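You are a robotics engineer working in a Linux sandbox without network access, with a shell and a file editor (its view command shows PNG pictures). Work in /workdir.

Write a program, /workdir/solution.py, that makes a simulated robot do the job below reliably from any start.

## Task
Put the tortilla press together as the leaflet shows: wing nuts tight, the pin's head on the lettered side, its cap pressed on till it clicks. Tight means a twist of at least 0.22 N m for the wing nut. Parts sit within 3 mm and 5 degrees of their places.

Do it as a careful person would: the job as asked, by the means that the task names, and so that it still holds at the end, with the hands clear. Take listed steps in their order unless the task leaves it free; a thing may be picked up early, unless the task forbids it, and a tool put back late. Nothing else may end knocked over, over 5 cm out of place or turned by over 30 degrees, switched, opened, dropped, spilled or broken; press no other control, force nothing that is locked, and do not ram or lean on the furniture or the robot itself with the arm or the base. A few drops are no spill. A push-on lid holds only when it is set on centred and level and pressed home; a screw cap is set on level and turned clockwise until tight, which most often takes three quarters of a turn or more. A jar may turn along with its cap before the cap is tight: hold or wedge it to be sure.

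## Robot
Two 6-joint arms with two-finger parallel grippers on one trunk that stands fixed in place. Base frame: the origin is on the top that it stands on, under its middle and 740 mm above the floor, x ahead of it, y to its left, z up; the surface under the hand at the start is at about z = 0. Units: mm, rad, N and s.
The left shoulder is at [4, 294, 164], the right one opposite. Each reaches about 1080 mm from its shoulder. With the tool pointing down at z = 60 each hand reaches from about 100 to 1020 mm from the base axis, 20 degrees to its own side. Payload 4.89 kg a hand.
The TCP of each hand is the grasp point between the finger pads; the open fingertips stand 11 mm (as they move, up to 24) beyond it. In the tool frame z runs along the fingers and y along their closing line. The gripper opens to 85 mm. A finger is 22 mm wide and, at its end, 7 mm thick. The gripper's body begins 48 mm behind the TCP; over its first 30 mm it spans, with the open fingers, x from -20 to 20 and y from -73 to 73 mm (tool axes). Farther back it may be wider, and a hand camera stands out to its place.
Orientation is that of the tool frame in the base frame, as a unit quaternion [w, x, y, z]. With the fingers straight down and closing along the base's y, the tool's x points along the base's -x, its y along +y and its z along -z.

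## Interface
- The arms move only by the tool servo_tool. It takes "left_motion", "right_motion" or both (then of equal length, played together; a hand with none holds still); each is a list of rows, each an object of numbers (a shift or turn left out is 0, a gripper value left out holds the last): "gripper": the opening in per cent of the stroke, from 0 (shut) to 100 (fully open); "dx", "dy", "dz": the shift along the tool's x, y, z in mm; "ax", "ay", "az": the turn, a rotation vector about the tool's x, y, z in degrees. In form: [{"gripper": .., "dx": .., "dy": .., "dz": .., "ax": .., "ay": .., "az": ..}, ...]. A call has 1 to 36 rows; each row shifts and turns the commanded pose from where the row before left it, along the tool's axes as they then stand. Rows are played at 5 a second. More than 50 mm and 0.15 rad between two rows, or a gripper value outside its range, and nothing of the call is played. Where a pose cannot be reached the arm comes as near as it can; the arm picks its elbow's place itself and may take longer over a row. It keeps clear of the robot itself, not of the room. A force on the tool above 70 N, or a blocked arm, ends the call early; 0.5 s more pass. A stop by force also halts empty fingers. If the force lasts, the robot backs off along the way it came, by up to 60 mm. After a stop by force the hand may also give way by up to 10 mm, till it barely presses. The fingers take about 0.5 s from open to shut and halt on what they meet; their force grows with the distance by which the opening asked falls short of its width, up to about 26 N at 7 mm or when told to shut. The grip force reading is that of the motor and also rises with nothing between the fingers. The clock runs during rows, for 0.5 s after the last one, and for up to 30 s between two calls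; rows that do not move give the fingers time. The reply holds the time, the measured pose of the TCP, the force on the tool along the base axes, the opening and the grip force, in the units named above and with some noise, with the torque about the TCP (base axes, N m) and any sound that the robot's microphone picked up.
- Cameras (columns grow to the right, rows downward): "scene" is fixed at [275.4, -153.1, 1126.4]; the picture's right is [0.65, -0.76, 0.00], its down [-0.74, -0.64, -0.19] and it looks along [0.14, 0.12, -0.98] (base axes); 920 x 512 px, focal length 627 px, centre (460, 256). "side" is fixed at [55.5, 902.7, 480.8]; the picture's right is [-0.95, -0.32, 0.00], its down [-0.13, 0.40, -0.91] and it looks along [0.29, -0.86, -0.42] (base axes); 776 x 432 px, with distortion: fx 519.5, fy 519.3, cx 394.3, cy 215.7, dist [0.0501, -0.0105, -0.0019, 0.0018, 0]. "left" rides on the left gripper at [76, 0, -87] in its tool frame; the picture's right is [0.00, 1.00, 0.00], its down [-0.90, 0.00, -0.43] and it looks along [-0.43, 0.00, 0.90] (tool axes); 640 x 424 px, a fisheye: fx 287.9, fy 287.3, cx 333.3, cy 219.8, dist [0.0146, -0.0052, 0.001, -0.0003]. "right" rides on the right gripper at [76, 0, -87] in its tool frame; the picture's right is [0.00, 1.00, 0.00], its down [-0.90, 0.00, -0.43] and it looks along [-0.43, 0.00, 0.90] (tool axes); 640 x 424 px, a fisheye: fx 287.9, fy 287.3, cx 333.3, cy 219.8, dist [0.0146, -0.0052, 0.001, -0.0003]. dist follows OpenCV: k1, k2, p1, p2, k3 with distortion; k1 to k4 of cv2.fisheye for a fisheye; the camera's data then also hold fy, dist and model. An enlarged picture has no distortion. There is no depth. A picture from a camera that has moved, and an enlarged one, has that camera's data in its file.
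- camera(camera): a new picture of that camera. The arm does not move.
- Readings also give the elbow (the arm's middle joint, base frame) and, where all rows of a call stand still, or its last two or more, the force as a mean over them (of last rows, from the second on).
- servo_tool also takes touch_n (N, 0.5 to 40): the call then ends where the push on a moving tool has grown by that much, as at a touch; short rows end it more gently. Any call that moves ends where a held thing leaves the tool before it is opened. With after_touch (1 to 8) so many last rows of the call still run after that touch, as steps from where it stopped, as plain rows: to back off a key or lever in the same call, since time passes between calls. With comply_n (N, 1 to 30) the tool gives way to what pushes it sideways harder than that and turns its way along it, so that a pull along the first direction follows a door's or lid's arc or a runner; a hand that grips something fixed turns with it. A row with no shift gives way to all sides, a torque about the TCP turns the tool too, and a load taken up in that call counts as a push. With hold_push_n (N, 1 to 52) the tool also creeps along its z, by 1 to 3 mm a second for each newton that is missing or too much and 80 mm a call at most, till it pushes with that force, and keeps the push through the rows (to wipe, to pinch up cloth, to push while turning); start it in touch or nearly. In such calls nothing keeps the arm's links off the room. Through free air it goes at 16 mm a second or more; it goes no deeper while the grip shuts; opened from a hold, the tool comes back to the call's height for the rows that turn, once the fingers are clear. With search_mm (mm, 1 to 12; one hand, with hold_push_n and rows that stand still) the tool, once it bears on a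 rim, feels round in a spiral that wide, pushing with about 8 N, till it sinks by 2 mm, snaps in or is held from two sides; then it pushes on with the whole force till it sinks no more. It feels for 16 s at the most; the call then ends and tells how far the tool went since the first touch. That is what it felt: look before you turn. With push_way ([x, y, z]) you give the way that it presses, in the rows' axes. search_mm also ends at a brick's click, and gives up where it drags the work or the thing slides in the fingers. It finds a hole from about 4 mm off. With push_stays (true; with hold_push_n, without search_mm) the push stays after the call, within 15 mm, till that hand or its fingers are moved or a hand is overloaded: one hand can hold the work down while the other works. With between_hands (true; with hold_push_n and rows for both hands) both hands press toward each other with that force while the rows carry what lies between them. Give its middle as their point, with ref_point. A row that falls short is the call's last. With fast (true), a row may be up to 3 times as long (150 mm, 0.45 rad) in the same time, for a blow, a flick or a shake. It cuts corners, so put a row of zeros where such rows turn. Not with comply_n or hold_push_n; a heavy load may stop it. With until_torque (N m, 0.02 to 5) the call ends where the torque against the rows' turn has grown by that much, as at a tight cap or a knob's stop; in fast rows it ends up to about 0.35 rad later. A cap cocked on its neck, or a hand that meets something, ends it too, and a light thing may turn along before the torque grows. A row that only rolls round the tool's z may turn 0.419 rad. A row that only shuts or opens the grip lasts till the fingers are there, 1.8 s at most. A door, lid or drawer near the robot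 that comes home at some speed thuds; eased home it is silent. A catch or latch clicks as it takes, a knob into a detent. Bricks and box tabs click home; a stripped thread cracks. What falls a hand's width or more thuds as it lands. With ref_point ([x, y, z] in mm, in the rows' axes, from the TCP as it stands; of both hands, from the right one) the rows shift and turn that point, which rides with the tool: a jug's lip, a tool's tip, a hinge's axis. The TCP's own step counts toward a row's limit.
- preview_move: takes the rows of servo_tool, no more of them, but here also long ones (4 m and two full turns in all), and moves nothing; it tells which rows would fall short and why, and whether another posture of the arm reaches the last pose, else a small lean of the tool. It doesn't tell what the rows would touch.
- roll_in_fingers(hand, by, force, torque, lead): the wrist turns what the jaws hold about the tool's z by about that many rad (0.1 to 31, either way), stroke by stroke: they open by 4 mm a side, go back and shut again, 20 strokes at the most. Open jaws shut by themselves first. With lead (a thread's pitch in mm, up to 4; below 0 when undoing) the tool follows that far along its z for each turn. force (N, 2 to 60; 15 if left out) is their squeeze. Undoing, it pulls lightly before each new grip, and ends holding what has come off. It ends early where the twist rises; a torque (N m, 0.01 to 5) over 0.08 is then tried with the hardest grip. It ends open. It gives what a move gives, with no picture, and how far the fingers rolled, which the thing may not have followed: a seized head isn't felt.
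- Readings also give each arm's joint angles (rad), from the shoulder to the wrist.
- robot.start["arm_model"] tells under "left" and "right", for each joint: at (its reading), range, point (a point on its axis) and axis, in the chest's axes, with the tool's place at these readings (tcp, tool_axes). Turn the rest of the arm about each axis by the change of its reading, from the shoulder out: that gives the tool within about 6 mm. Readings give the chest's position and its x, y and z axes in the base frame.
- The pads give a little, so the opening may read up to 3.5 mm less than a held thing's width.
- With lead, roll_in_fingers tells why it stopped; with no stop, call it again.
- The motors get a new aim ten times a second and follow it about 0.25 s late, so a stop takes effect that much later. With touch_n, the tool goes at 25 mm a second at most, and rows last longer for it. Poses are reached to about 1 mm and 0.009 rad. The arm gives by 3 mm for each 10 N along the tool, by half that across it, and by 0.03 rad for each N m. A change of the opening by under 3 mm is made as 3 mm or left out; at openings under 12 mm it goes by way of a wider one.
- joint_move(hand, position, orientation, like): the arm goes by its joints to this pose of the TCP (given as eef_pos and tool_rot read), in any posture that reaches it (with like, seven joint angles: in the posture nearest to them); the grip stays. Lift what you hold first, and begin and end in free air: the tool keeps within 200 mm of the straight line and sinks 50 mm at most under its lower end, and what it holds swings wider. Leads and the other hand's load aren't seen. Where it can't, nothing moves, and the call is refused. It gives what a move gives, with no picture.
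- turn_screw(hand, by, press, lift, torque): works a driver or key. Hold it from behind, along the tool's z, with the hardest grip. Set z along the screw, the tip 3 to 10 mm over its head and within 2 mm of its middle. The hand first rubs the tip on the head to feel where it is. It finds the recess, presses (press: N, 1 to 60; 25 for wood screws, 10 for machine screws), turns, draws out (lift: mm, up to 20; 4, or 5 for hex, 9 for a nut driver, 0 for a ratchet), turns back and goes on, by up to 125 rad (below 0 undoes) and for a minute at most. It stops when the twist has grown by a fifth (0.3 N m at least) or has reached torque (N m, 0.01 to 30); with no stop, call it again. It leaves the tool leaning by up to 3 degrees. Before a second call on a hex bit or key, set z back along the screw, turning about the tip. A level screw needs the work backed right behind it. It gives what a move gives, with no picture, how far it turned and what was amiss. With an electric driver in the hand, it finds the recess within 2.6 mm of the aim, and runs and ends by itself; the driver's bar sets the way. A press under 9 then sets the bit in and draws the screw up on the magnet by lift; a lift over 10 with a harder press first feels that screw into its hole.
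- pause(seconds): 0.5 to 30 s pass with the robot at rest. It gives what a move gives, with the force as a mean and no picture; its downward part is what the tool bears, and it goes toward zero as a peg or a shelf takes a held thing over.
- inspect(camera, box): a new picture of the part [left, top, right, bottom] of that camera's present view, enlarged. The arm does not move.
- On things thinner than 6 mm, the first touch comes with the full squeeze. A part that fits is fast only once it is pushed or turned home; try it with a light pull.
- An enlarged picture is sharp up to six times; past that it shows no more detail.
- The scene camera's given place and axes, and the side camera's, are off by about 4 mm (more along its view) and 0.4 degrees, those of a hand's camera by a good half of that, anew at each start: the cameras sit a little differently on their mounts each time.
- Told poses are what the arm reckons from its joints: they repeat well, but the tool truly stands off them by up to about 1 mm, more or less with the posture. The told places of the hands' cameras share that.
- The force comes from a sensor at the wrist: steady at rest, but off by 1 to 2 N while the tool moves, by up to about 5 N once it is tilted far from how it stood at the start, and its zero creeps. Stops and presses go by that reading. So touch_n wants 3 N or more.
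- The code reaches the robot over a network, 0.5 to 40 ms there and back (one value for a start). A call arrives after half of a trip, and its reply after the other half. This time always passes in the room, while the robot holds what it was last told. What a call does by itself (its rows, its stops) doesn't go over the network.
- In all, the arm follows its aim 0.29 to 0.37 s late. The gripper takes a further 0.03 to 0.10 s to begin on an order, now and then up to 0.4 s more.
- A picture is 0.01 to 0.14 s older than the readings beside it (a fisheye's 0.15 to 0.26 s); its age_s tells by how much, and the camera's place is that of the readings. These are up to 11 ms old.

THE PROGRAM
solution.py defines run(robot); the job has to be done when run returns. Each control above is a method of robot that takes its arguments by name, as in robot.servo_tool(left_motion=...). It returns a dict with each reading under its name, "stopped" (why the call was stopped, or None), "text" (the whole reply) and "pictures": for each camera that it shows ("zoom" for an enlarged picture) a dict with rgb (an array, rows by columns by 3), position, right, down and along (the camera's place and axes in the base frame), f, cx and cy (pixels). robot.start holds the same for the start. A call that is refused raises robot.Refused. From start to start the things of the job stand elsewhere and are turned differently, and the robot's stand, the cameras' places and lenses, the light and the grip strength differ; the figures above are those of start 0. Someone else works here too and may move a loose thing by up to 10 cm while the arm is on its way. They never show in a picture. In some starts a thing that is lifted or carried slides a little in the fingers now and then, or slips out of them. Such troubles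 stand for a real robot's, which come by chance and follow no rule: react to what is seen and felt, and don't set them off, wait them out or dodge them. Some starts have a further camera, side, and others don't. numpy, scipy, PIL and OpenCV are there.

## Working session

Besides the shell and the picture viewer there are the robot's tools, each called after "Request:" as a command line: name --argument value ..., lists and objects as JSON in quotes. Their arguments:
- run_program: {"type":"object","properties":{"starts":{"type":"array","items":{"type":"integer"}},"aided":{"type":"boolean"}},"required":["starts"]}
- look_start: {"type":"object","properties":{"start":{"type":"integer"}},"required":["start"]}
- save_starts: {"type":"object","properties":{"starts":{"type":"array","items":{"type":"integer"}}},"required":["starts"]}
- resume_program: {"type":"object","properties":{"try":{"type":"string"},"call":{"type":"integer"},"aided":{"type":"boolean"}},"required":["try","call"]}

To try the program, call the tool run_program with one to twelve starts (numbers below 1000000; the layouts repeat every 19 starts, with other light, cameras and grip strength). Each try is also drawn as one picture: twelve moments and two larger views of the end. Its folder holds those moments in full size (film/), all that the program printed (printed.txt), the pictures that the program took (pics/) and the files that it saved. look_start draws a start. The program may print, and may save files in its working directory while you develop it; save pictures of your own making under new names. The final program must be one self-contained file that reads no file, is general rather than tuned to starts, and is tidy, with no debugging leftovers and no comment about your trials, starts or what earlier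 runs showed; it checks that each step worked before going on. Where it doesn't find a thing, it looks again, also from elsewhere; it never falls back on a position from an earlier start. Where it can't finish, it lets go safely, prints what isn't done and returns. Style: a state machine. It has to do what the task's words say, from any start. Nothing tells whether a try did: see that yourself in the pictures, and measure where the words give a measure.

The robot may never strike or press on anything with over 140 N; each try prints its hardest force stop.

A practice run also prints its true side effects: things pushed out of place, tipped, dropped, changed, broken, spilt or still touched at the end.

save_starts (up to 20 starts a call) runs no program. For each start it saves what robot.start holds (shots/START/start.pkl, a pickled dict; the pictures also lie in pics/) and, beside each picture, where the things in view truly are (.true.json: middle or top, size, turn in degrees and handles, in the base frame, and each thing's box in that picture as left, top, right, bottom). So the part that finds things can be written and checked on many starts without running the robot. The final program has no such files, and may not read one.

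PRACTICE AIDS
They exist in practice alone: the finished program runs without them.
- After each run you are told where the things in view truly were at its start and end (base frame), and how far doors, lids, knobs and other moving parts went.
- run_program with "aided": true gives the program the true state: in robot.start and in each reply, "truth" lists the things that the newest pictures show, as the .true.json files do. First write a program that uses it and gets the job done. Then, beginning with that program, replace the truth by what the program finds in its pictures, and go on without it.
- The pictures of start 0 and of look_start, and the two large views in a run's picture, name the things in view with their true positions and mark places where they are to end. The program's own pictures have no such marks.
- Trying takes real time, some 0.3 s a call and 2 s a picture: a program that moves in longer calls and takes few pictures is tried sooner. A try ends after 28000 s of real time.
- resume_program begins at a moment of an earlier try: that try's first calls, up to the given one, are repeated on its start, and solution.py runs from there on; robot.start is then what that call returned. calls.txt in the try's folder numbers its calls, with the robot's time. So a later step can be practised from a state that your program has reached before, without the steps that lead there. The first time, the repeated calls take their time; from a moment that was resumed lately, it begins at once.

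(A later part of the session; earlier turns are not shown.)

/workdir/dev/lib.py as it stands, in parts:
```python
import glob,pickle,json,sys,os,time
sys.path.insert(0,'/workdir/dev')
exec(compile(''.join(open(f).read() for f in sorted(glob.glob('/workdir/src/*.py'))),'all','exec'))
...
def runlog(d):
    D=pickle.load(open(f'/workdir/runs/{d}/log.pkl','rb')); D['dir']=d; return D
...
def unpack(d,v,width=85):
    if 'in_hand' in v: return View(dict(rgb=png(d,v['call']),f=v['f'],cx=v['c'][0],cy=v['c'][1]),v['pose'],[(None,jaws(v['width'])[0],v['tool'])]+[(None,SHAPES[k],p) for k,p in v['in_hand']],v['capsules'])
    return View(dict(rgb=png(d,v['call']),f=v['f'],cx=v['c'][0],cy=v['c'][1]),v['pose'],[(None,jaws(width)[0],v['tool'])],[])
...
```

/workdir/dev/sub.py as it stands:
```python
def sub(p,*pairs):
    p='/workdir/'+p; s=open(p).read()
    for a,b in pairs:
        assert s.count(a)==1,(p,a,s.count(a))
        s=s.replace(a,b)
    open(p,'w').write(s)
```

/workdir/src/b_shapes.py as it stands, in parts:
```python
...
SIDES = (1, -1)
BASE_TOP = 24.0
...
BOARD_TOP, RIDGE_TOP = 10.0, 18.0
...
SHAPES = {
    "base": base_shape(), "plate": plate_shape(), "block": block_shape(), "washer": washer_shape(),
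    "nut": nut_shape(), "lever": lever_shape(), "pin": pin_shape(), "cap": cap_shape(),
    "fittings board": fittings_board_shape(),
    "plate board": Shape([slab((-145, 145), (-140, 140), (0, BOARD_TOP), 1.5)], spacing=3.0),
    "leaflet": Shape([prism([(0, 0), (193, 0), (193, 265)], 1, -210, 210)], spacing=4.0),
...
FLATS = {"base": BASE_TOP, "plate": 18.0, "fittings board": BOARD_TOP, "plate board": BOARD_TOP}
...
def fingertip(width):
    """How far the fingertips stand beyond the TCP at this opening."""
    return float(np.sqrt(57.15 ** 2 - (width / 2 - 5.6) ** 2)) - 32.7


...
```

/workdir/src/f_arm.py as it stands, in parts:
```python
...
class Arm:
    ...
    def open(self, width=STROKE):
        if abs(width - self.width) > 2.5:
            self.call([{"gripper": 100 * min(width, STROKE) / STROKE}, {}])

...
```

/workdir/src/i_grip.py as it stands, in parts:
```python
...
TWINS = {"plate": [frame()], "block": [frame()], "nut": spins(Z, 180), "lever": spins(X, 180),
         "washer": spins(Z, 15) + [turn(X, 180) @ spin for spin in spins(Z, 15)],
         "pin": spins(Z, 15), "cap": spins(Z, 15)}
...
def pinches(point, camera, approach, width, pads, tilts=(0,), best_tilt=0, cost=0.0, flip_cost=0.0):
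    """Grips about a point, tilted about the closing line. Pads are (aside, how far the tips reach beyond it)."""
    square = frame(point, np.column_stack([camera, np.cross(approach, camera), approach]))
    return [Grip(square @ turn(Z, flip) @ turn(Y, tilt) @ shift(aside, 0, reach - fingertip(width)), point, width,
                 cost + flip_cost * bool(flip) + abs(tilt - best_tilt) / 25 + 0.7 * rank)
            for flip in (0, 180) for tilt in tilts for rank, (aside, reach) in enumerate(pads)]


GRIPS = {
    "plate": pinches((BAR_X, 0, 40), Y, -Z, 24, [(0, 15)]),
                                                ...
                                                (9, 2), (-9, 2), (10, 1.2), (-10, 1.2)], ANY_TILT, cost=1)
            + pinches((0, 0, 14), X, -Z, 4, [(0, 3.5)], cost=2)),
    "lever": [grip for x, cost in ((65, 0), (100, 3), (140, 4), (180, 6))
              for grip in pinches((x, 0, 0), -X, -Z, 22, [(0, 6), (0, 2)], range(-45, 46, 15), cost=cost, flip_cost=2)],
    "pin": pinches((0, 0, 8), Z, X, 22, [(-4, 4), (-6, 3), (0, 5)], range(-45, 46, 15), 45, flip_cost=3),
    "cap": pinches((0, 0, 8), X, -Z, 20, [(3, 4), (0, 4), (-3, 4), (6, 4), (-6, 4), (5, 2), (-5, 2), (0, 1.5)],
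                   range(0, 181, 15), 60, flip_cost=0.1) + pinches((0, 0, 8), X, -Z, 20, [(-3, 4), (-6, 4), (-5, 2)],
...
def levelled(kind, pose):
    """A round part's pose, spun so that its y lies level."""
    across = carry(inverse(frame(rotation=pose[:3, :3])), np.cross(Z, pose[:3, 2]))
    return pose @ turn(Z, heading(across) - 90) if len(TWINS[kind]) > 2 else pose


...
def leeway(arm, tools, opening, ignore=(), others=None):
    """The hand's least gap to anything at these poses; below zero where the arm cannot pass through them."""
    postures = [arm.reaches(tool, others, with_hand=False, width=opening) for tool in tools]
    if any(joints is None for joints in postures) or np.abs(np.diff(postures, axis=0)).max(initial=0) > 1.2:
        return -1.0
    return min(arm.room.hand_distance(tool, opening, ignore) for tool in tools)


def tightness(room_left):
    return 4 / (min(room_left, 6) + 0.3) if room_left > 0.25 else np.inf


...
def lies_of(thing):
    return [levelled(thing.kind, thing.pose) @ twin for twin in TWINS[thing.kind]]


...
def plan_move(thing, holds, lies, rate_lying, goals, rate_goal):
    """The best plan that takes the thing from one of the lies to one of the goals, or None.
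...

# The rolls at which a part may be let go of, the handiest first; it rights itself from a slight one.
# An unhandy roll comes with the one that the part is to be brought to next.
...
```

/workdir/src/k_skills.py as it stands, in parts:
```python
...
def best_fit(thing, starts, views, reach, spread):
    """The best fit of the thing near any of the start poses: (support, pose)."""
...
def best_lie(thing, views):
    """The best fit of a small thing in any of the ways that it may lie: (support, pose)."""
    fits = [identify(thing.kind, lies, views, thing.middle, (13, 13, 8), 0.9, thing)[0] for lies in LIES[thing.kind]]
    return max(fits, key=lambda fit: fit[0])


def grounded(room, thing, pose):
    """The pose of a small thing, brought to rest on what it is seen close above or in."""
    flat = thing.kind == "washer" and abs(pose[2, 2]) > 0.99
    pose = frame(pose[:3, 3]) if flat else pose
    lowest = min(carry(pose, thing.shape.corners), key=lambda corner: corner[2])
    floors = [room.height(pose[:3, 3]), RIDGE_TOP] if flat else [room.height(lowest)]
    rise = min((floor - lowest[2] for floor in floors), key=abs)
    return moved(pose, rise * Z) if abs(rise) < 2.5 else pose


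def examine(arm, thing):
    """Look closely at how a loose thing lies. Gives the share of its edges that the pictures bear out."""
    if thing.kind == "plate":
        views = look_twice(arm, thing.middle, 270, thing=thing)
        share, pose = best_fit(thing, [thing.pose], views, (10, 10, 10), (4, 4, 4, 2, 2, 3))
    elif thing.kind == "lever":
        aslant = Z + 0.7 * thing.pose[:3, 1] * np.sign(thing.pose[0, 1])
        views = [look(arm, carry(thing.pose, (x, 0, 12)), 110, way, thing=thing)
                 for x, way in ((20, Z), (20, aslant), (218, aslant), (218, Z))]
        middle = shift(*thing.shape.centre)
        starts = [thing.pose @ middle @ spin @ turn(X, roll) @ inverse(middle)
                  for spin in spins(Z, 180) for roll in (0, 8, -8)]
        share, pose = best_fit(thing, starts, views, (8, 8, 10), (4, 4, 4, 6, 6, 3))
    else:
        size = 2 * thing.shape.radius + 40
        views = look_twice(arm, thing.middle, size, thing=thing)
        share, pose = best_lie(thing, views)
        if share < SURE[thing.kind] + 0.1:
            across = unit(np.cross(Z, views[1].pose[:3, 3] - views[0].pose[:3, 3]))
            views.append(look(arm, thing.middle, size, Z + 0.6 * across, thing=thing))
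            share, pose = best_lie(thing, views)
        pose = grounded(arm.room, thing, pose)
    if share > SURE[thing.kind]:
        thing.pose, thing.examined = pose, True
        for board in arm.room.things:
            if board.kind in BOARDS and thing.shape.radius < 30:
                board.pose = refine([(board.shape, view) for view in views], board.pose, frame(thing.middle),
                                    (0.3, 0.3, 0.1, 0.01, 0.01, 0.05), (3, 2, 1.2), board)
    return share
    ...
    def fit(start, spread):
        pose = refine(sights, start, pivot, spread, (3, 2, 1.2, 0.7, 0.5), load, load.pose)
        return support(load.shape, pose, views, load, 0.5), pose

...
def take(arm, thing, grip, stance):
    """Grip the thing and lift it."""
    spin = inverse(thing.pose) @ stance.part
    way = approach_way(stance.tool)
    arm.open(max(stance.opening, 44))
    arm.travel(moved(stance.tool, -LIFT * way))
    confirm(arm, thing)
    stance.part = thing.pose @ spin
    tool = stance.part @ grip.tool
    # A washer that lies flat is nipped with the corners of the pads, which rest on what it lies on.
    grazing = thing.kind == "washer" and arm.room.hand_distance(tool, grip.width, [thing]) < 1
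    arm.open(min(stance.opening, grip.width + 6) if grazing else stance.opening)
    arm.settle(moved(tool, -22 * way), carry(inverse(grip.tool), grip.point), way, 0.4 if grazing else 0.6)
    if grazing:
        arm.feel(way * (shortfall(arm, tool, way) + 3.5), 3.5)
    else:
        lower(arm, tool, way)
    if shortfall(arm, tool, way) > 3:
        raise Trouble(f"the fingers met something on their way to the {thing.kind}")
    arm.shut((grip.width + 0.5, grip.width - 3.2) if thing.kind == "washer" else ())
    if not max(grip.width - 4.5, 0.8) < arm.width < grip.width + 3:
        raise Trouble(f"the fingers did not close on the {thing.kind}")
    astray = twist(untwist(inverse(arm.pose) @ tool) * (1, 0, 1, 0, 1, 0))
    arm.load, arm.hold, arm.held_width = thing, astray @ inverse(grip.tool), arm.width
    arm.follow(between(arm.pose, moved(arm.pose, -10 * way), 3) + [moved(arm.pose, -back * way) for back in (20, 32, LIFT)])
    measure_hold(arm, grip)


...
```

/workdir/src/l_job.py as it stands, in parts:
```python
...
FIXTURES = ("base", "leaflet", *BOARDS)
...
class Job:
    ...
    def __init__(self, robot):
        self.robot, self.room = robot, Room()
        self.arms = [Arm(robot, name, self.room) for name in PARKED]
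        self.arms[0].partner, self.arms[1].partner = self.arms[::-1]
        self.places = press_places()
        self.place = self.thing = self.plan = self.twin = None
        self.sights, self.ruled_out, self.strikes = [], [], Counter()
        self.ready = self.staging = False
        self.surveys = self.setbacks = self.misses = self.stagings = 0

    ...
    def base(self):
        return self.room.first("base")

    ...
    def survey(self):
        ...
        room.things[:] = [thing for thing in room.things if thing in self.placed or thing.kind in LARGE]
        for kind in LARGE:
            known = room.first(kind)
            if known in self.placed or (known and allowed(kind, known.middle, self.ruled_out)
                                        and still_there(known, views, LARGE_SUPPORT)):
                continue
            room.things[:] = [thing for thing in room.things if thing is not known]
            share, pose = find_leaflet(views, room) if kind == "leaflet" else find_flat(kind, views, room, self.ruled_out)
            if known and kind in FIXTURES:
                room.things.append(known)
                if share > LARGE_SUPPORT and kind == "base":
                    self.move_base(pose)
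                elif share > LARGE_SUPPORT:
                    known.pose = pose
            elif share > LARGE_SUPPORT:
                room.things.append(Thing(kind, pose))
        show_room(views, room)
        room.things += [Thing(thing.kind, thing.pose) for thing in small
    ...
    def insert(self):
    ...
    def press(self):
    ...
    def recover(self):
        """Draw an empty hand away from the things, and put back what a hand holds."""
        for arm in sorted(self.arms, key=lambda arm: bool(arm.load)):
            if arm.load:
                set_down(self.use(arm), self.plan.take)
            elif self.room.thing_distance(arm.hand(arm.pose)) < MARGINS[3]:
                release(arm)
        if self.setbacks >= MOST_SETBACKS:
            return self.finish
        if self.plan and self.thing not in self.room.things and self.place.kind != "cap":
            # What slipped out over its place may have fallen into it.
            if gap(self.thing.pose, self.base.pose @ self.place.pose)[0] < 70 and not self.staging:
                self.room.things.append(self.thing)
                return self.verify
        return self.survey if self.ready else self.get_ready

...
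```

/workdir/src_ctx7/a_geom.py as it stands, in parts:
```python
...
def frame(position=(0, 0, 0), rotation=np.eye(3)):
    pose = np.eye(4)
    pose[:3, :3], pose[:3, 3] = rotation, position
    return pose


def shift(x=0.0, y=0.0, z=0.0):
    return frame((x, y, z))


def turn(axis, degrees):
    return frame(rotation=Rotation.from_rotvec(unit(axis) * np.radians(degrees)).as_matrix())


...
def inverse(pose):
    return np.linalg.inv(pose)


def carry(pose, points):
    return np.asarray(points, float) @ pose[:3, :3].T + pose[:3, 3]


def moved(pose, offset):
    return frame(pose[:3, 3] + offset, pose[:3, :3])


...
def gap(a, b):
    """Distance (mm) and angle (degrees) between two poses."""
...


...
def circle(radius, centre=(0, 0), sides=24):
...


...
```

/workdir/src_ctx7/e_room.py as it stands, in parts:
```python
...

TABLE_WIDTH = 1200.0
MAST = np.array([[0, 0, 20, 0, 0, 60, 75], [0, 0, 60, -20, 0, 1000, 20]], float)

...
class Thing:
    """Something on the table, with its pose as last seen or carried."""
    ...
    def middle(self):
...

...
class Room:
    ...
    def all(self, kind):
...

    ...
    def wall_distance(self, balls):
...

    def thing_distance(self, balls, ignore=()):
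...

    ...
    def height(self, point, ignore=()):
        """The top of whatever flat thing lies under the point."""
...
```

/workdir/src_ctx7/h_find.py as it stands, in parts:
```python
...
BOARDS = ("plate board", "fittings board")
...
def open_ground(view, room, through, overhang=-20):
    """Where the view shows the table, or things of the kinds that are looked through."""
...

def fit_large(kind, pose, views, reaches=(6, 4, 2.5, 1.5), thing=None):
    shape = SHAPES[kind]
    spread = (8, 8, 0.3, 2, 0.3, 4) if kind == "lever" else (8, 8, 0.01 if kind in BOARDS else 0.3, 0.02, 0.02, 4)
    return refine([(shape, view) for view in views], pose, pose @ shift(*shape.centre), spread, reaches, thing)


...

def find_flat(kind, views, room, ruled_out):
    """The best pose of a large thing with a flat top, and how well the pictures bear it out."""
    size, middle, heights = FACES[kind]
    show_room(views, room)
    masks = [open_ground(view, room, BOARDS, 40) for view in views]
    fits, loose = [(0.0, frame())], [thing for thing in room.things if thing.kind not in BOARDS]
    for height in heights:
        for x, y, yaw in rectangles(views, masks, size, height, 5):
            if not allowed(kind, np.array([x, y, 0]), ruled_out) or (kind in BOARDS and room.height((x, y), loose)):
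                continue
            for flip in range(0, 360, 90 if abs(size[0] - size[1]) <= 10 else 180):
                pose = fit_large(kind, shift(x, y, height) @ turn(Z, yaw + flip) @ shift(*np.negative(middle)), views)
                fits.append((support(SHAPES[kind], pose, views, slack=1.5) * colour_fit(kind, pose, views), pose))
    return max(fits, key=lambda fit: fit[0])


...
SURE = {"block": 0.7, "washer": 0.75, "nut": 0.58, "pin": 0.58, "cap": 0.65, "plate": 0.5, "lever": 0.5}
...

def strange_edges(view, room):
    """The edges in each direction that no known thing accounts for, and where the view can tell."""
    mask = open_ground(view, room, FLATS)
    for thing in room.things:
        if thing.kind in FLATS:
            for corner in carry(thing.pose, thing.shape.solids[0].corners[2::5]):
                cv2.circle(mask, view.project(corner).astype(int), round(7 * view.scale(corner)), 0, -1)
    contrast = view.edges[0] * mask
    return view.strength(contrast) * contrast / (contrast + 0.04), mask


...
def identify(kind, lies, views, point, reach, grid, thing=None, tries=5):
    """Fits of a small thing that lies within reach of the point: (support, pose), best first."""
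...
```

```bash
cd /workdir; cat > /tmp/e.py <<'EOF'
import sys; sys.path.insert(0,'/workdir/dev')
from sub import sub
s=open('src/i_grip.py').read()
i=s.index('# The rolls at which a part may be let go of')
s=s[:i]+'''# The rolls at which a part may be let go of: the handy ones, as it rights itself from a slight roll,
# and those from which it has to be moved once more.
RESTS = {"plate": ([0], []), "lever": ([0, 28, -28], []), "washer": ([0, 30], []), "pin": ([95.5], []),
         "block": ([0, 15, -15], [90, -90]), "nut": ([0, 20], [114]), "cap": ([0, 90], [])}


def free_spots(arms, thing):
    """A few level places for the thing's middle, with room about them and in easy reach."""
    room, radius = arms[0].room, min(thing.shape.radius, 50)
    standing = np.vstack([carry(other.pose, other.shape.skin[other.shape.skin[:, 2] > BOARD_TOP + 1]
                                if other.kind in BOARDS else other.shape.skin)
                          for other in room.things if other is not thing])[:, :2]
    spots = []
    for x, y in product(range(170, 601, 25), range(-475, 476, 25)):
        around = min(np.linalg.norm(standing - (x, y), axis=1).min(),
                     room.wall_distance(np.array([[x, y, 30, 120]]))) - radius
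        reach = min(np.linalg.norm(arm.linkage.foot[:2] - (x, y)) for arm in arms)
        if around > 15:
            way = np.linalg.norm(thing.middle[:2] - (x, y))
            spots.append((abs(reach - 450) / 3 + way / 12 - min(around, 70), x, y))
    chosen = []
    for _, x, y in sorted(spots):
        if len(chosen) < 4 and all(np.linalg.norm(other[:2] - (x, y)) > 70 for other in chosen):
            heights = [room.height(point, [thing]) for point in circle(radius + 6, (x, y), 8)]
            if np.ptp(heights) < 1 and heights[0] < BASE_TOP - 5:
                chosen.append(np.array([x, y, heights[0]]))
    # To be rolled over, the lever juts out from a board, which leaves room for a finger under it.
    for board in room.all("plate board") if thing.kind == "lever" else []:
        inner = board.shape.half[:2] - 24
        chosen += [carry(board.pose, (*inner * spot, BOARD_TOP)) for side in SIDES for along in (-0.6, 0.6)
                   for spot in ((side, along), (along, side))]
    return chosen


def resting_poses(room, thing, spots, lie):
    """The poses in which the thing, tilted as in the lie, has room on the spots."""
    lie = frame(rotation=levelled(thing.kind, lie)[:3, :3]) @ shift(*-thing.shape.centre)
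    lie = moved(lie, -Z * carry(lie, thing.shape.corners)[:, 2].min())
    poses = []
    for spot, spin in product(spots, spins(Z, 30)):
        pose = frame(spot) @ spin @ lie
        balls = np.insert(carry(pose, thing.shape.skin) + 12 * Z, 3, 10, axis=1)
        if min(room.thing_distance(balls, [thing]), room.wall_distance(balls), balls[:, 0].min() - TRUNK_FRONT) > 0:
            poses += [pose @ twin for twin in TWINS[thing.kind] if len(TWINS[thing.kind]) < 3 or abs(twin[0, 0]) > 0.99]
    return poses


def rate_resting(thing):
    def rate(arm, grip, tool):
        # A part may be let go of just above the table, unless one finger lies under it.
        path = [moved(tool, rise * Z) for rise in (3 if abs(tool[2, 1]) < 0.4 else 0, 20, 45)]
        return tightness(leeway(arm, path, grip.width + 8, [thing])), grip.width + 8
    return rate


def plan_rest(arms, holds, thing):
    """The best plan to set the thing down on a free spot, in the handiest way that it can be."""
    spots, rate = free_spots(arms, thing), rate_resting(thing)
    handy, unhandy = ([resting_poses(arms[0].room, thing, spots, turn(X, roll)) for roll in rolls]
                      for rolls in RESTS[thing.kind])

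    def plan_to(poses):
        return plan_move(thing, holds, lies_of(thing), rate_taking, poses, rate)

    for poses in handy:
        if plan := plan_to(poses):
            return plan
    for poses in filter(plan_to, unhandy):
        while onward := plan_move(thing, holds, poses, rate, sum(handy, []), rate):
            if plan := plan_to([onward.take.part]):
                return plan
            poses = [pose for pose in poses if pose is not onward.take.part]
    elsewhere = [spot for spot in spots if np.linalg.norm((spot - thing.middle)[:2]) > 30]
    return plan_to(resting_poses(arms[0].room, thing, elsewhere, thing.pose))
'''
open('src/i_grip.py','w').write(s)
sub('src/e_room.py',('TABLE_WIDTH = 1200.0\n','TABLE_WIDTH, TRUNK_FRONT = 1200.0, 135.0\n'))
sub('src/i_grip.py',
('''GRIPS = {''','''def skew_pinches(degrees):
    """Grips on the wing tips of a nut that lies on one wing, so that the closing line is askew to them."""
    camera, tips = turn(Z, degrees)[:3, 1], np.array([(side * 18, 0, 14.3) for side in SIDES])
    grips = [grip for tip in tips for grip in pinches(
        tips.mean(0) + (tip @ camera) * camera, camera, -Z, 35, [(0, 1), (10.3, 0.7), (-10.3, 0.7)],
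        [side * tilt for side in SIDES for tilt in range(30, 136, 15)], cost=3)]
    return [grip for grip in grips
            if (np.abs(carry(inverse(grip.tool), tips)[:, ::2]) < (10.5, fingertip(35))).all()]


GRIPS = {'''),
('''            + pinches((0, 0, 14), X, -Z, 4, [(0, 3.5)], cost=2)),
''','''            + pinches((0, 0, 14), X, -Z, 4, [(0, 3.5)], cost=2) + skew_pinches(19) + skew_pinches(-19)),
'''),
('''    "lever": [grip for x, cost in ((65, 0), (100, 3), (140, 4), (180, 6))
              for grip in pinches((x, 0, 0), -X, -Z, 22, [(0, 6), (0, 2)], range(-45, 46, 15), cost=cost, flip_cost=2)],
''','''    "lever": [grip for x, cost in ((65, 0), (100, 3), (140, 4), (180, 6))
              for approach, width, pads in ((-Z, 22, [(0, 6), (0, 2)]), (-Y, 24, [(0, 1), (0, -2)]))
              for grip in pinches((x, 0, 0), -X, approach, width, pads, range(-45, 46, 15), cost=cost, flip_cost=2)],
'''))
sub('src/h_find.py',
('''def strange_edges(view, room):''','''# All the ways, more coarsely, for a thing that has fallen onto others.
TUMBLES = {"block": list(product(range(0, 360, 20), range(-60, 61, 20), [20], [360])),
           "nut": list(product(range(0, 181, 20), range(-80, 81, 20), [20], [360])),
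           "washer": list(product(range(0, 91, 15), [0], [20], [360])),
           "pin": list(product(range(55, 140, 7), [0], [5], [360])),
           "cap": list(product(range(0, 181, 20), [0], [20], [360]))}


def strange_edges(view, room):'''),
('''def fit_large(kind, pose, views, reaches=(6, 4, 2.5, 1.5), thing=None):
    shape = SHAPES[kind]
    spread = (8, 8, 0.3, 2, 0.3, 4) if kind == "lever" else (8, 8, 0.01 if kind in BOARDS else 0.3, 0.02, 0.02, 4)
''','''def fit_large(kind, pose, views, reaches=(6, 4, 2.5, 1.5), thing=None, fallen=False):
    shape = SHAPES[kind]
    spread = ((8, 8, 8, 5, 5, 4) if fallen else (8, 8, 0.3, 2, 0.3, 4) if kind == "lever"
              else (8, 8, 0.01 if kind in BOARDS else 0.3, 0.02, 0.02, 4))
'''),
('''def find_flat(kind, views, room, ruled_out):
    """The best pose of a large thing with a flat top, and how well the pictures bear it out."""
''','''def find_flat(kind, views, room, ruled_out, fallen=False):
    """The best pose of a large thing with a flat top, and how well the pictures bear it out.

    A fallen thing may lie aslant, and on the press.
    """
'''),
('''open_ground(view, room, BOARDS, 40) for view in views]
    fits,''','''open_ground(view, room, FLATS if fallen else BOARDS, 40) for view in views]
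    leans = [turn(Y, degrees) for degrees in ((0, 13, -13) if fallen else (0,))]
    fits,'''),
('''    for height in heights:
        for x, y, yaw in rect''','''    for height in range(36, 110, 14) if fallen else heights:
        for x, y, yaw in rect'''),
('''            for flip in range(0, 360, 90 if abs(size[0] - size[1]) <= 10 else 180):
                pose = fit_large(kind, shift(x, y, height) @ turn(Z, yaw + flip) @ shift(*np.negative(middle)), views)
''','''            for flip, lean in product(range(0, 360, 90 if abs(size[0] - size[1]) <= 10 else 180), leans):
                pose = shift(x, y, height) @ turn(Z, yaw + flip) @ lean @ shift(*np.negative(middle))
                pose = fit_large(kind, pose, views, fallen=fallen)
'''))
sub('src/k_skills.py',
('''def grounded(room''','''def best_tumble(thing, views):
    """The best fit of a small thing, however it is turned: (support, pose)."""
    rough = identify(thing.kind, TUMBLES[thing.kind], views, thing.middle, (14, 14, 18), 2.0, thing, 12)
    return best_fit(thing, [pose for _, pose in rough[:3]], views, (2, 2, 2), (3, 3, 3, 10, 10, 10))


def grounded(room'''),
('''        middle = shift(*thing.shape.centre)
        starts = [thing.pose @ middle @ spin @ turn(X, roll) @ inverse(middle)
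                  for spin in spins(Z, 180) for roll in (0, 8, -8)]
        share, pose = best_fit(thing, starts, views, (8, 8, 10), (4, 4, 4, 6, 6, 3))
''','''        middle = shift(*thing.shape.centre)
        for rolls in ((0, 8, -8), range(0, 180, 15)):
            starts = [thing.pose @ middle @ spin @ turn(X, roll) @ inverse(middle)
                      for spin in spins(Z, 180) for roll in rolls]
            share, pose = best_fit(thing, starts, views, (8, 8, 10), (4, 4, 4, 6, 6, 3))
            if share > 0.9:
                break
'''),
('''            share, pose = best_lie(thing, views)
        pose = grounded''','''            share, pose = best_lie(thing, views)
        if share < SURE[thing.kind] + 0.1:
            tumbled = best_tumble(thing, views)
            share, pose = tumbled if tumbled[0] > max(share, SURE[thing.kind]) + 0.08 else (share, pose)
        pose = grounded'''),
('''    # A washer that lies flat is nipped with the corners of the pads, which rest on what it lies on.
    grazing = thing.kind == "washer" and arm.room''','''    # A flat washer or a wing tip on the table is nipped with the corners of the pads, which rest on the table too.
    grazing = thing.kind in ("washer", "nut") and arm.room'''))
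sub('src/l_job.py',
('''            if known and kind in FIXTURES:
''','''            if kind in self.dropped:
                share, pose = max((share, pose), find_flat(kind, views, room, self.ruled_out, fallen=True),
                                  key=lambda fit: fit[0])
            if known and kind in FIXTURES:
'''),
('''        self.sights, self.ruled_out, self.strikes = [], [], Counter()
''','''        self.sights, self.ruled_out, self.strikes, self.dropped = [], [], Counter(), set()
'''),
('''        if self.plan and self.thing not in self.room.things and self.place.kind != "cap":
            # What slipped out over its place may have fallen into it.
            if gap(self.thing.pose, self.base.pose @ self.place.pose)[0] < 70 and not self.staging:
''','''        if self.plan and self.thing not in self.room.things:
            self.dropped.add(self.thing.kind)
            # What slipped out over its place may have fallen into it.
            over = gap(self.thing.pose, self.base.pose @ self.place.pose)[0] < 70
            if over and not self.staging and self.place.kind != "cap":
'''))
EOF
python3 /tmp/e.py; cd dev; export OMP_NUM_THREADS=1 OPENBLAS_NUM_THREADS=1; cat /tmp/t10.txt | grep NONE | cut -c1-200; cat > t40.py <<'EOF'
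from lib import *
print({k:len(v) for k,v in GRIPS.items()})
d='035_start1010'; D=runlog(d)
for e in [e for e in D['log'] if e['what']=='fit' and e['name']=='examine' and e['kind']=='lever'][:5]:
    views=[unpack(d,v) for v in e['views']]; th=Thing('lever',e['before']); middle=shift(*th.shape.centre); t0=time.time()
    starts=[th.pose@middle@spin@turn(X,roll)@inverse(middle) for spin in spins(Z,180) for roll in range(0,180,15)]
    q,p=best_fit(th,starts,views,(8,8,10),(4,4,4,6,6,3)); print(round(e['q'],2),round(q,2),p[:3,2],carry(p,th.shape.centre),time.time()-t0)
print(sorted(round(e['q'],2) for r in glob.glob('/workdir/runs/03[245]_*') for e in runlog(os.path.basename(r))['log'] if e['what']=='fit' and e['name']=='examine' and e['kind']=='lever'))
EOF
python3 t40.py
```

```text
2 |pl l|bl r|bl r|wa r|wa r|nu NONE|nu r|le l|pi r|ca r w20 g2 t3.2/46 p4.2/45 43
10 |pl l|STAGE90@[170.   0.] r w52 g6 t1.6/5 p0.7/0|STAGE0@[470. 350.] l w52 g4 t3.3/60 p1.4/30|bl l|bl r|wa r|wa r|nu r|nu r|le NONE|pi l w22 g2 t4.2/15 p3.0/0|ca l w20 g2 t2.8/46 p4.2/47 38
{'plate': 2, 'block': 288, 'washer': 30, 'nut': 810, 'lever': 224, 'pin': 42, 'cap': 274}
0.96 0.96 [0.01 0.   1.  ] [252.49 381.04  21.72] 4.265545129776001
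0.69 0.95 [ 0.42 -0.91 -0.02] [343.91 234.88  20.77] 4.335743427276611
0.59 0.55 [-0.97  0.01  0.25] [397.82 -17.4  112.88] 5.7001025676727295
0.62 0.83 [ 1.   -0.02 -0.01] [395.14 -22.02  90.7 ] 5.44582200050354
0.65 0.82 [ 1.   -0.02 -0.01] [395.08 -22.25  89.97] 5.625898599624634
[np.float64(0.59), np.float64(0.62), np.float64(0.65), np.float64(0.69), np.float64(0.74), np.float64(0.87), np.float64(0.88), np.float64(0.88), np.float64(0.91), np.float64(0.91), np.float64(0.93), np.float64(0.93), np.float64(0.94), np.float64(0.94), np.float64(0.94), np.float64(0.95), np.float64(0.95), np.float64(0.95), np.float64(0.96), np.float64(0.96), np.float64(0.97), np.float64(0.97), np.float64(0.98), np.float64(0.98), np.float64(0.98), np.float64(0.99), np.float64(0.99), np.float64(0.99), np.float64(0.99), np.float64(0.99), np.float64(0.99)]
```

```bash
cd /workdir; ls; ls dev; wc -l src/*.py; ls runs | tail -15
```

```text
dev
my
pics
runs
shots
solution.py
src
src_ctx6
src_ctx7
start0
brief.sh
build.sh
calls.py
e1.py
e2.py
ex1.py
ex2.py
ex3.py
ex4.py
ex_base.py
fake.py
harness.py
inj.py
lib.py
m1.py
m2.py
m3.py
m4.py
m5.py
m6.py
m7.py
meas.py
mk.py
mont.py
near.py
par.pkl
par.sh
par2.pkl
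show.py
sub.py
t1.py
t10.py
t11.py
t12.py
t13.py
t14.py
t15.py
t16.py
t17.py
t18.py
t19.py
t2.py
t20.py
t21.py
t22.py
t23.py
t24.py
t25.py
t26.py
t27.py
t28.py
t29.py
t3.py
t30.py
t31.py
t32.py
t33.py
t34.py
t35.py
t36.py
t37.py
t38.py
t39.py
t4.py
t40.py
t5.py
t6.py
t7.py
t8.py
t9.py
truth.py
w.sh
x1.py
x2.py
x3.py
x4.py
   218 src/a_geom.py
   153 src/b_shapes.py
   224 src/c_vision.py
    87 src/d_kin.py
    81 src/e_room.py
   281 src/f_arm.py
    61 src/g_eyes.py
   292 src/h_find.py
   244 src/i_grip.py
    98 src/j_places.py
   289 src/k_skills.py
   388 src/l_job.py
  2416 total
034_start49
034_start50
034_start52
035_start1008
035_start1009
035_start1010
035_start1012
035_start1014
035_start1016
035_start1017
035_start1022
035_start1023
035_start1025
036_start0
037_start0
```

```bash
cd /workdir; cat src/l_job.py
```

```text
# ---------------------------------------------------------------- the job

PARKED = {"left": upright((346, 420, 450)), "right": upright((346, -380, 450))}
STATIONS = {"right": (-200, 0, -380), "left": (220, 420)}
STATION_SHIFTS = ((0, 0, 0), (50, 75, 0), (-40, -70, -30))
FIXTURES = ("base", "leaflet", *BOARDS)
LARGE = ("base", "plate", *BOARDS, "leaflet", "lever")
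LARGE_SUPPORT = 0.35
PLACE_MM, PLACE_DEGREES = 2.8, 4.8
MOST_SETBACKS, MOST_MISSES, MOST_STAGINGS = 12, 3, 6


class Job:
    """The state machine. Each state is a method that returns the next one, or None at the end."""

    def __init__(self, robot):
        self.robot, self.room = robot, Room()
        self.arms = [Arm(robot, name, self.room) for name in PARKED]
        self.arms[0].partner, self.arms[1].partner = self.arms[::-1]
        self.places = press_places()
        self.place = self.thing = self.plan = self.twin = None
        self.sights, self.ruled_out, self.strikes, self.dropped = [], [], Counter(), set()
        self.ready = self.staging = False
        self.surveys = self.setbacks = self.misses = self.stagings = 0

    def run(self):
        state = self.get_ready
        while state:
            try:
                state = state()
            except (Trouble, self.robot.Refused) as trouble:
                print(f"setback: {trouble}")
                self.setbacks += 1
                if self.plan:
                    self.strikes[self.plan.arm, self.plan.grip] += 1 if isinstance(trouble, Mishap) else 2
                state = (self.recover if self.setbacks <= MOST_SETBACKS
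                         else self.give_up if self.setbacks == MOST_SETBACKS + 1 else self.report)

    # What the states share

    @property
    def base(self):
        return self.room.first("base")

    @property
    def way(self):
        return self.base.pose[:3, :3] @ self.place.way

    @property
    def placed(self):
        return [place.thing for place in self.places if place.thing]

    def goal(self, back):
        """The tool pose that has the load so far back from its place, along its way in."""
        return moved(self.base.pose @ self.place.pose @ self.twin @ inverse(self.plan.arm.hold), -back * self.way)

    def move_base(self, pose):
        change = pose @ inverse(self.base.pose)
        for thing in self.placed + [self.base]:
            thing.pose = change @ thing.pose

    def park(self, arm):
        pose = arm.free_near(PARKED[arm.name])
        if gap(arm.pose, pose)[0] > 10:
            arm.travel(pose)

    def use(self, arm):
        self.park(arm.partner)
        return arm

    def arm_near(self, thing):
        for arm in sorted(self.arms, key=lambda arm: np.linalg.norm(arm.linkage.foot[:2] - thing.middle[:2])):
            if any(True for _ in viewpoints(self.use(arm), thing.middle, 160, Z, 0, arm.joints, thing)):
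                return arm
        raise Trouble(f"neither hand has a sight of the {thing.kind}")

    def holds(self, thing):
        """The pairs of an arm and a grip for the thing, less those that have led to a trouble or two mishaps."""
        return [hold for hold in product(self.arms, GRIPS[thing.kind]) if self.strikes[hold] < 2]

    def neighbours(self, thing, distance):
        return [other for other in self.room.things if other.kind in WANTED and other not in (thing, *self.placed)
                and thing.shape.distance(carry(inverse(thing.pose), [other.middle]), other.shape.radius) < distance]

    def take_sights(self, arm, near):
        """Look at the landmark of the place from two sides."""
        self.sights = []
        for point in carry(self.base.pose, self.place.sights):
            if abs(self.way[2]) > 0.5:
                self.sights += look_twice(arm, point, 90, near)
            else:
                self.sights += [look(arm, point, 90, Z - slope * self.way, near=near) for slope in (0.15, 1.0)]

    def relocate_base(self, views):
        pose = locate_base(self.base, self.place, views)
        if pose is None:
            raise Trouble("the base is not where it was seen")
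        self.move_base(pose)

    def goals(self, place):
        return [self.base.pose @ place.pose @ twin for twin in place.twins]

    def suit_hold(self, arm):
        """Where the load has slid in the fingers, choose anew how the hand stands at the place."""
        plan, kind = self.plan, self.thing.kind
        distance, degrees = gap(inverse(plan.put.part) @ plan.put.tool @ arm.hold, frame())
        if distance > 1.5 or degrees > 2.5:
            grip = Grip(inverse(arm.hold), plan.grip.point, plan.grip.width, 0.0)
            worth_retaking = kind == "washer" and degrees > 6 and self.setbacks < 2
            stance = fit_for_placing(kind, grip) and not worth_retaking and best_stance(
                arm, grip, self.goals(self.place), rate_placing(self.place, self.room, self.thing), 60)
            if not stance:
                raise Mishap(f"the {kind} has slid too far in the fingers")
            plan.put, self.twin = stance, inverse(self.base.pose @ self.place.pose) @ stance.part

    def count_miss(self):
        self.misses += 1
        if self.misses >= MOST_MISSES:
            raise Trouble(f"the {self.place.name} does not go in")

    def sits_right(self, pose):
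        distance, degrees = misplacement(self.place, self.base, pose)
        return distance < PLACE_MM and degrees < PLACE_DEGREES

    # Finding the things

    def get_ready(self):
        left, right = self.arms
        self.room.things[:] = [Thing("unseen", frame())]
        reach = beads(np.vstack([left.body(), right.body()]))
        self.park(left)
        right.travel(upright((346, STATIONS["right"][0], 450)))
        for arm in self.arms:
            calibrate(arm)
        picture = self.robot.camera(camera="right")["pictures"]["right"]
        # Where the table shows no edge, a wall may stand just beyond the room that the arms took up.
        self.room.right = -(table_edge(picture, right.eye(), -Y, np.arange(200, 660, 8.0)[:, None] * X)
                            or np.max(reach[:, 3] - reach[:, 1]) + 60)
        self.room.front = (table_edge(picture, right.eye(), X, np.arange(-560, -240, 6.0)[:, None] * Y)
                           or np.max(reach[:, 3] + reach[:, 0]) + 30)
        self.ready = True
        return self.survey

    def survey(self):
        room, views = self.room, []
        for arm in self.arms[::-1]:
            self.use(arm).open()
            for y in STATIONS[arm.name]:
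                arm.travel(arm.free_near(moved(upright((346, y, 450)), STATION_SHIFTS[self.surveys % len(STATION_SHIFTS)])))
                views.append(arm.picture((203, 0, 463, 258)))
        self.surveys += 1
        small = [thing for thing in room.things if thing.kind in WANTED and thing not in self.placed + [self.thing]]
        room.things[:] = [thing for thing in room.things if thing in self.placed or thing.kind in LARGE]
        for kind in LARGE:
            known = room.first(kind)
            if known in self.placed or (known and allowed(kind, known.middle, self.ruled_out)
                                        and still_there(known, views, LARGE_SUPPORT)):
                continue
            room.things[:] = [thing for thing in room.things if thing is not known]
            share, pose = find_leaflet(views, room) if kind == "leaflet" else find_flat(kind, views, room, self.ruled_out)
            if kind in self.dropped:
                share, pose = max((share, pose), find_flat(kind, views, room, self.ruled_out, fallen=True),
                                  key=lambda fit: fit[0])
            if known and kind in FIXTURES:
                room.things.append(known)
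                if share > LARGE_SUPPORT and kind == "base":
                    self.move_base(pose)
                elif share > LARGE_SUPPORT:
                    known.pose = pose
            elif share > LARGE_SUPPORT:
                room.things.append(Thing(kind, pose))
        show_room(views, room)
        room.things += [Thing(thing.kind, thing.pose) for thing in small
                        if still_there(thing, views, 0.75 * SURE[thing.kind])]
        find_small(views, room, self.ruled_out)
        if self.surveys < len(STATION_SHIFTS) and not all(map(room.first, FIXTURES)):
            return self.survey
        return self.choose

    # Bringing a part to the press

    def choose(self):
        self.plan = None
        self.place = next((place for place in self.places if not place.thing), None)
        if self.place is None:
            return self.finish
        loose = [thing for thing in self.room.all(self.place.kind) if thing not in self.placed]
        if not loose or not self.base:
            self.ruled_out.clear()
            raise Trouble(f"the {self.place.kind if self.base else 'base'} was not found")
        self.thing = loose[self.setbacks // 2 % len(loose)]
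        return self.inspect

    def inspect(self):
        thing = self.thing
        self.ruled_out.append((thing.kind, thing.middle))
        arm = self.arm_near(thing)
        arm.open()
        if examine(arm, thing) < SURE[thing.kind]:
            raise Trouble(f"a close look does not show the {thing.kind}")
        self.ruled_out.pop()
        for other in self.neighbours(thing, 25) if thing.kind in WANTED else []:
            if not other.examined:
                examine(arm, other)
        return self.make_plan

    def make_plan(self):
        """Plan the part's way to its place; failing that, to a handier spot, or a neighbour's out of the way."""
        for arm in self.arms:
            self.park(arm)
        thing, place = self.thing, self.place
        self.plan = plan_move(thing, [hold for hold in self.holds(thing) if fit_for_placing(thing.kind, hold[1])],
                              lies_of(thing), rate_taking, self.goals(place), rate_placing(place, self.room, thing))
        self.staging = self.plan is None
        if not self.staging:
            return self.sight_place
        self.stagings += 1
        for other in [thing] + self.neighbours(thing, 40) if self.stagings <= MOST_STAGINGS else []:
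            self.plan = plan_rest(self.arms, self.holds(other), other)
            if self.plan:
                self.thing = other
                return self.pick
        self.strikes.clear()
        raise Trouble(f"no way to take the {thing.kind}")

    def sight_place(self):
        arm = self.plan.arm
        self.twin = inverse(self.base.pose @ self.place.pose) @ self.plan.put.part
        arm.open()
        self.take_sights(arm, arm.linkage.solve(self.plan.put.tool))
        self.relocate_base(self.sights)
        return self.pick

    def pick(self):
        take(self.plan.arm, self.thing, self.plan.grip, self.plan.take)
        if self.staging:
            return self.stage
        self.misses, self.plan.arm.clicked = 0, False
        self.suit_hold(self.plan.arm)
        return self.align

    def stage(self):
        set_down(self.plan.arm, self.plan.put)
        self.strikes.clear()
        return self.choose

    def align(self):
        arm, place = self.plan.arm, self.place
        arm.travel(self.goal(place.entry + place.hover))
        measure_hold(arm, self.plan.grip)
        self.suit_hold(arm)
        if gap(arm.pose, self.goal(place.entry + place.hover))[1] > 6:
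            self.count_miss()
            return self.align
        views = [arm.zoom(point, 50) for point in carry(self.base.pose, place.sights)]
        self.relocate_base(self.sights + views)
        return self.back_pin if place.kind == "cap" else self.insert

    def back_pin(self):
        arm = self.plan.arm
        tool = backing(arm.partner, self.room.first("pin"), [self.goal(-5), arm.pose])[1]
        if tool is None:
            raise Trouble("the other hand has no room to back the pin")
        arm.partner.shut()
        arm.partner.travel(moved(tool, 12 * self.way))
        arm.partner.tare()
        if abs(lower(arm.partner, tool, -self.way, 3.5, 8)) > 7:
            raise Trouble("the other hand did not meet the pin's head")
        return self.insert

    def insert(self):
        arm, place = self.plan.arm, self.place
        arm.settle(self.goal(place.entry + 3), carry(arm.hold, place.key), self.way)
        arm.tare()
        short = lower(arm, self.goal(0), self.way, 4 if place.kind in ("washer", "nut", "cap") else 7, 1.5)
        if short > place.slack and place.kind not in ("plate", "lever"):
            short = feel_round(arm, self.goal(0), self.way)
        if short > place.slack and not (place.kind == "cap" and arm.clicked):
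            return self.back_out
        return {"nut": self.screw, "cap": self.press}.get(place.kind, self.let_go)

    def back_out(self):
        arm, place = self.plan.arm, self.place
        arm.glide(moved(arm.pose, self.way * shortfall(arm, self.goal(place.entry + place.hover), self.way)), 5)
        if place.kind == "cap":
            arm.partner.glide(moved(arm.partner.pose, 12 * self.way), 4)
        self.count_miss()
        if self.thing.kind in WANTED:
            self.take_sights(self.use(arm), arm.joints)
            self.relocate_base(self.sights)
        return self.align

    def screw(self):
        arm, seat = self.plan.arm, (self.base.pose @ self.place.pose)[:3, 3]
        if not start_thread(arm):
            return self.back_out
        tight = screw_down(arm, seat)
        self.thing.pose = frame(seat) @ turn(Z, heading(arm.pose[:3, 0]))
        release(arm, STROKE_OPENING)
        return self.tick_off if tight else self.finish

    def press(self):
        arm = self.plan.arm
        if not press_together(arm, self.goal(0), self.way):
            return self.back_out
        arm.load = None
        arm.open(self.plan.put.opening)
        # The pin has some play along its axis: slide its head home.
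        arm.partner.feel(-4 * self.way, 3.5, 1.0)
        arm.partner.glide(moved(arm.partner.pose, 12 * self.way), 4)
        return self.let_go

    def let_go(self):
        release(self.plan.arm, self.plan.put.opening)
        self.thing.pose = self.base.pose @ self.place.pose @ self.twin
        return self.verify

    def verify(self):
        arm, place, thing = self.use(self.plan.arm), self.place, self.thing
        arm.open()
        self.take_sights(arm, arm.joints)
        pose = locate_base(self.base, place, self.sights)
        if pose is not None:
            self.move_base(pose)
        thing.pose = self.base.pose @ place.pose @ self.twin
        share, pose = best_fit(thing, [thing.pose], self.sights, (3, 3, 0), (3, 3, 0.7, 1, 1, 5))
        if share > SURE[thing.kind] - 0.1 and self.sits_right(pose):
            thing.pose = pose
            return self.tick_off
        if examine(arm, thing) < SURE[thing.kind]:
            raise Trouble(f"the {place.name} is not at its place")
        if self.sits_right(thing.pose):
            return self.tick_off
        self.setbacks += 1
        return self.make_plan if self.setbacks < MOST_SETBACKS and place.kind not in ("pin", "cap") else self.finish

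    def tick_off(self):
        self.place.thing = self.thing
        self.setbacks = self.stagings = 0
        self.ruled_out, self.strikes = [], Counter()
        return self.choose

    # Ending a step that went wrong, and the job

    def recover(self):
        """Draw an empty hand away from the things, and put back what a hand holds."""
        for arm in sorted(self.arms, key=lambda arm: bool(arm.load)):
            if arm.load:
                set_down(self.use(arm), self.plan.take)
            elif self.room.thing_distance(arm.hand(arm.pose)) < MARGINS[3]:
                release(arm)
        if self.setbacks >= MOST_SETBACKS:
            return self.finish
        if self.plan and self.thing not in self.room.things:
            self.dropped.add(self.thing.kind)
            # What slipped out over its place may have fallen into it.
            over = gap(self.thing.pose, self.base.pose @ self.place.pose)[0] < 70
            if over and not self.staging and self.place.kind != "cap":
                self.room.things.append(self.thing)
                return self.verify
        return self.survey if self.ready else self.get_ready

    def give_up(self):
        """Set down what a hand holds right where it is."""
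        for arm in self.arms:
            if arm.load:
                lowest = carry(arm.load.pose, arm.load.shape.corners)[:, 2].min()
                lower(arm, moved(arm.pose, -lowest * Z), -Z, 3.5, 2.0)
                release(arm)
        return self.finish

    def finish(self):
        self.setbacks = max(self.setbacks, MOST_SETBACKS)
        for arm in self.arms:
            self.park(arm)
        return self.report

    def report(self):
        for place in self.places:
            if not place.thing:
                print(f"not done: the {place.name}")
        return None


def run(robot):
    Job(robot).run()
```

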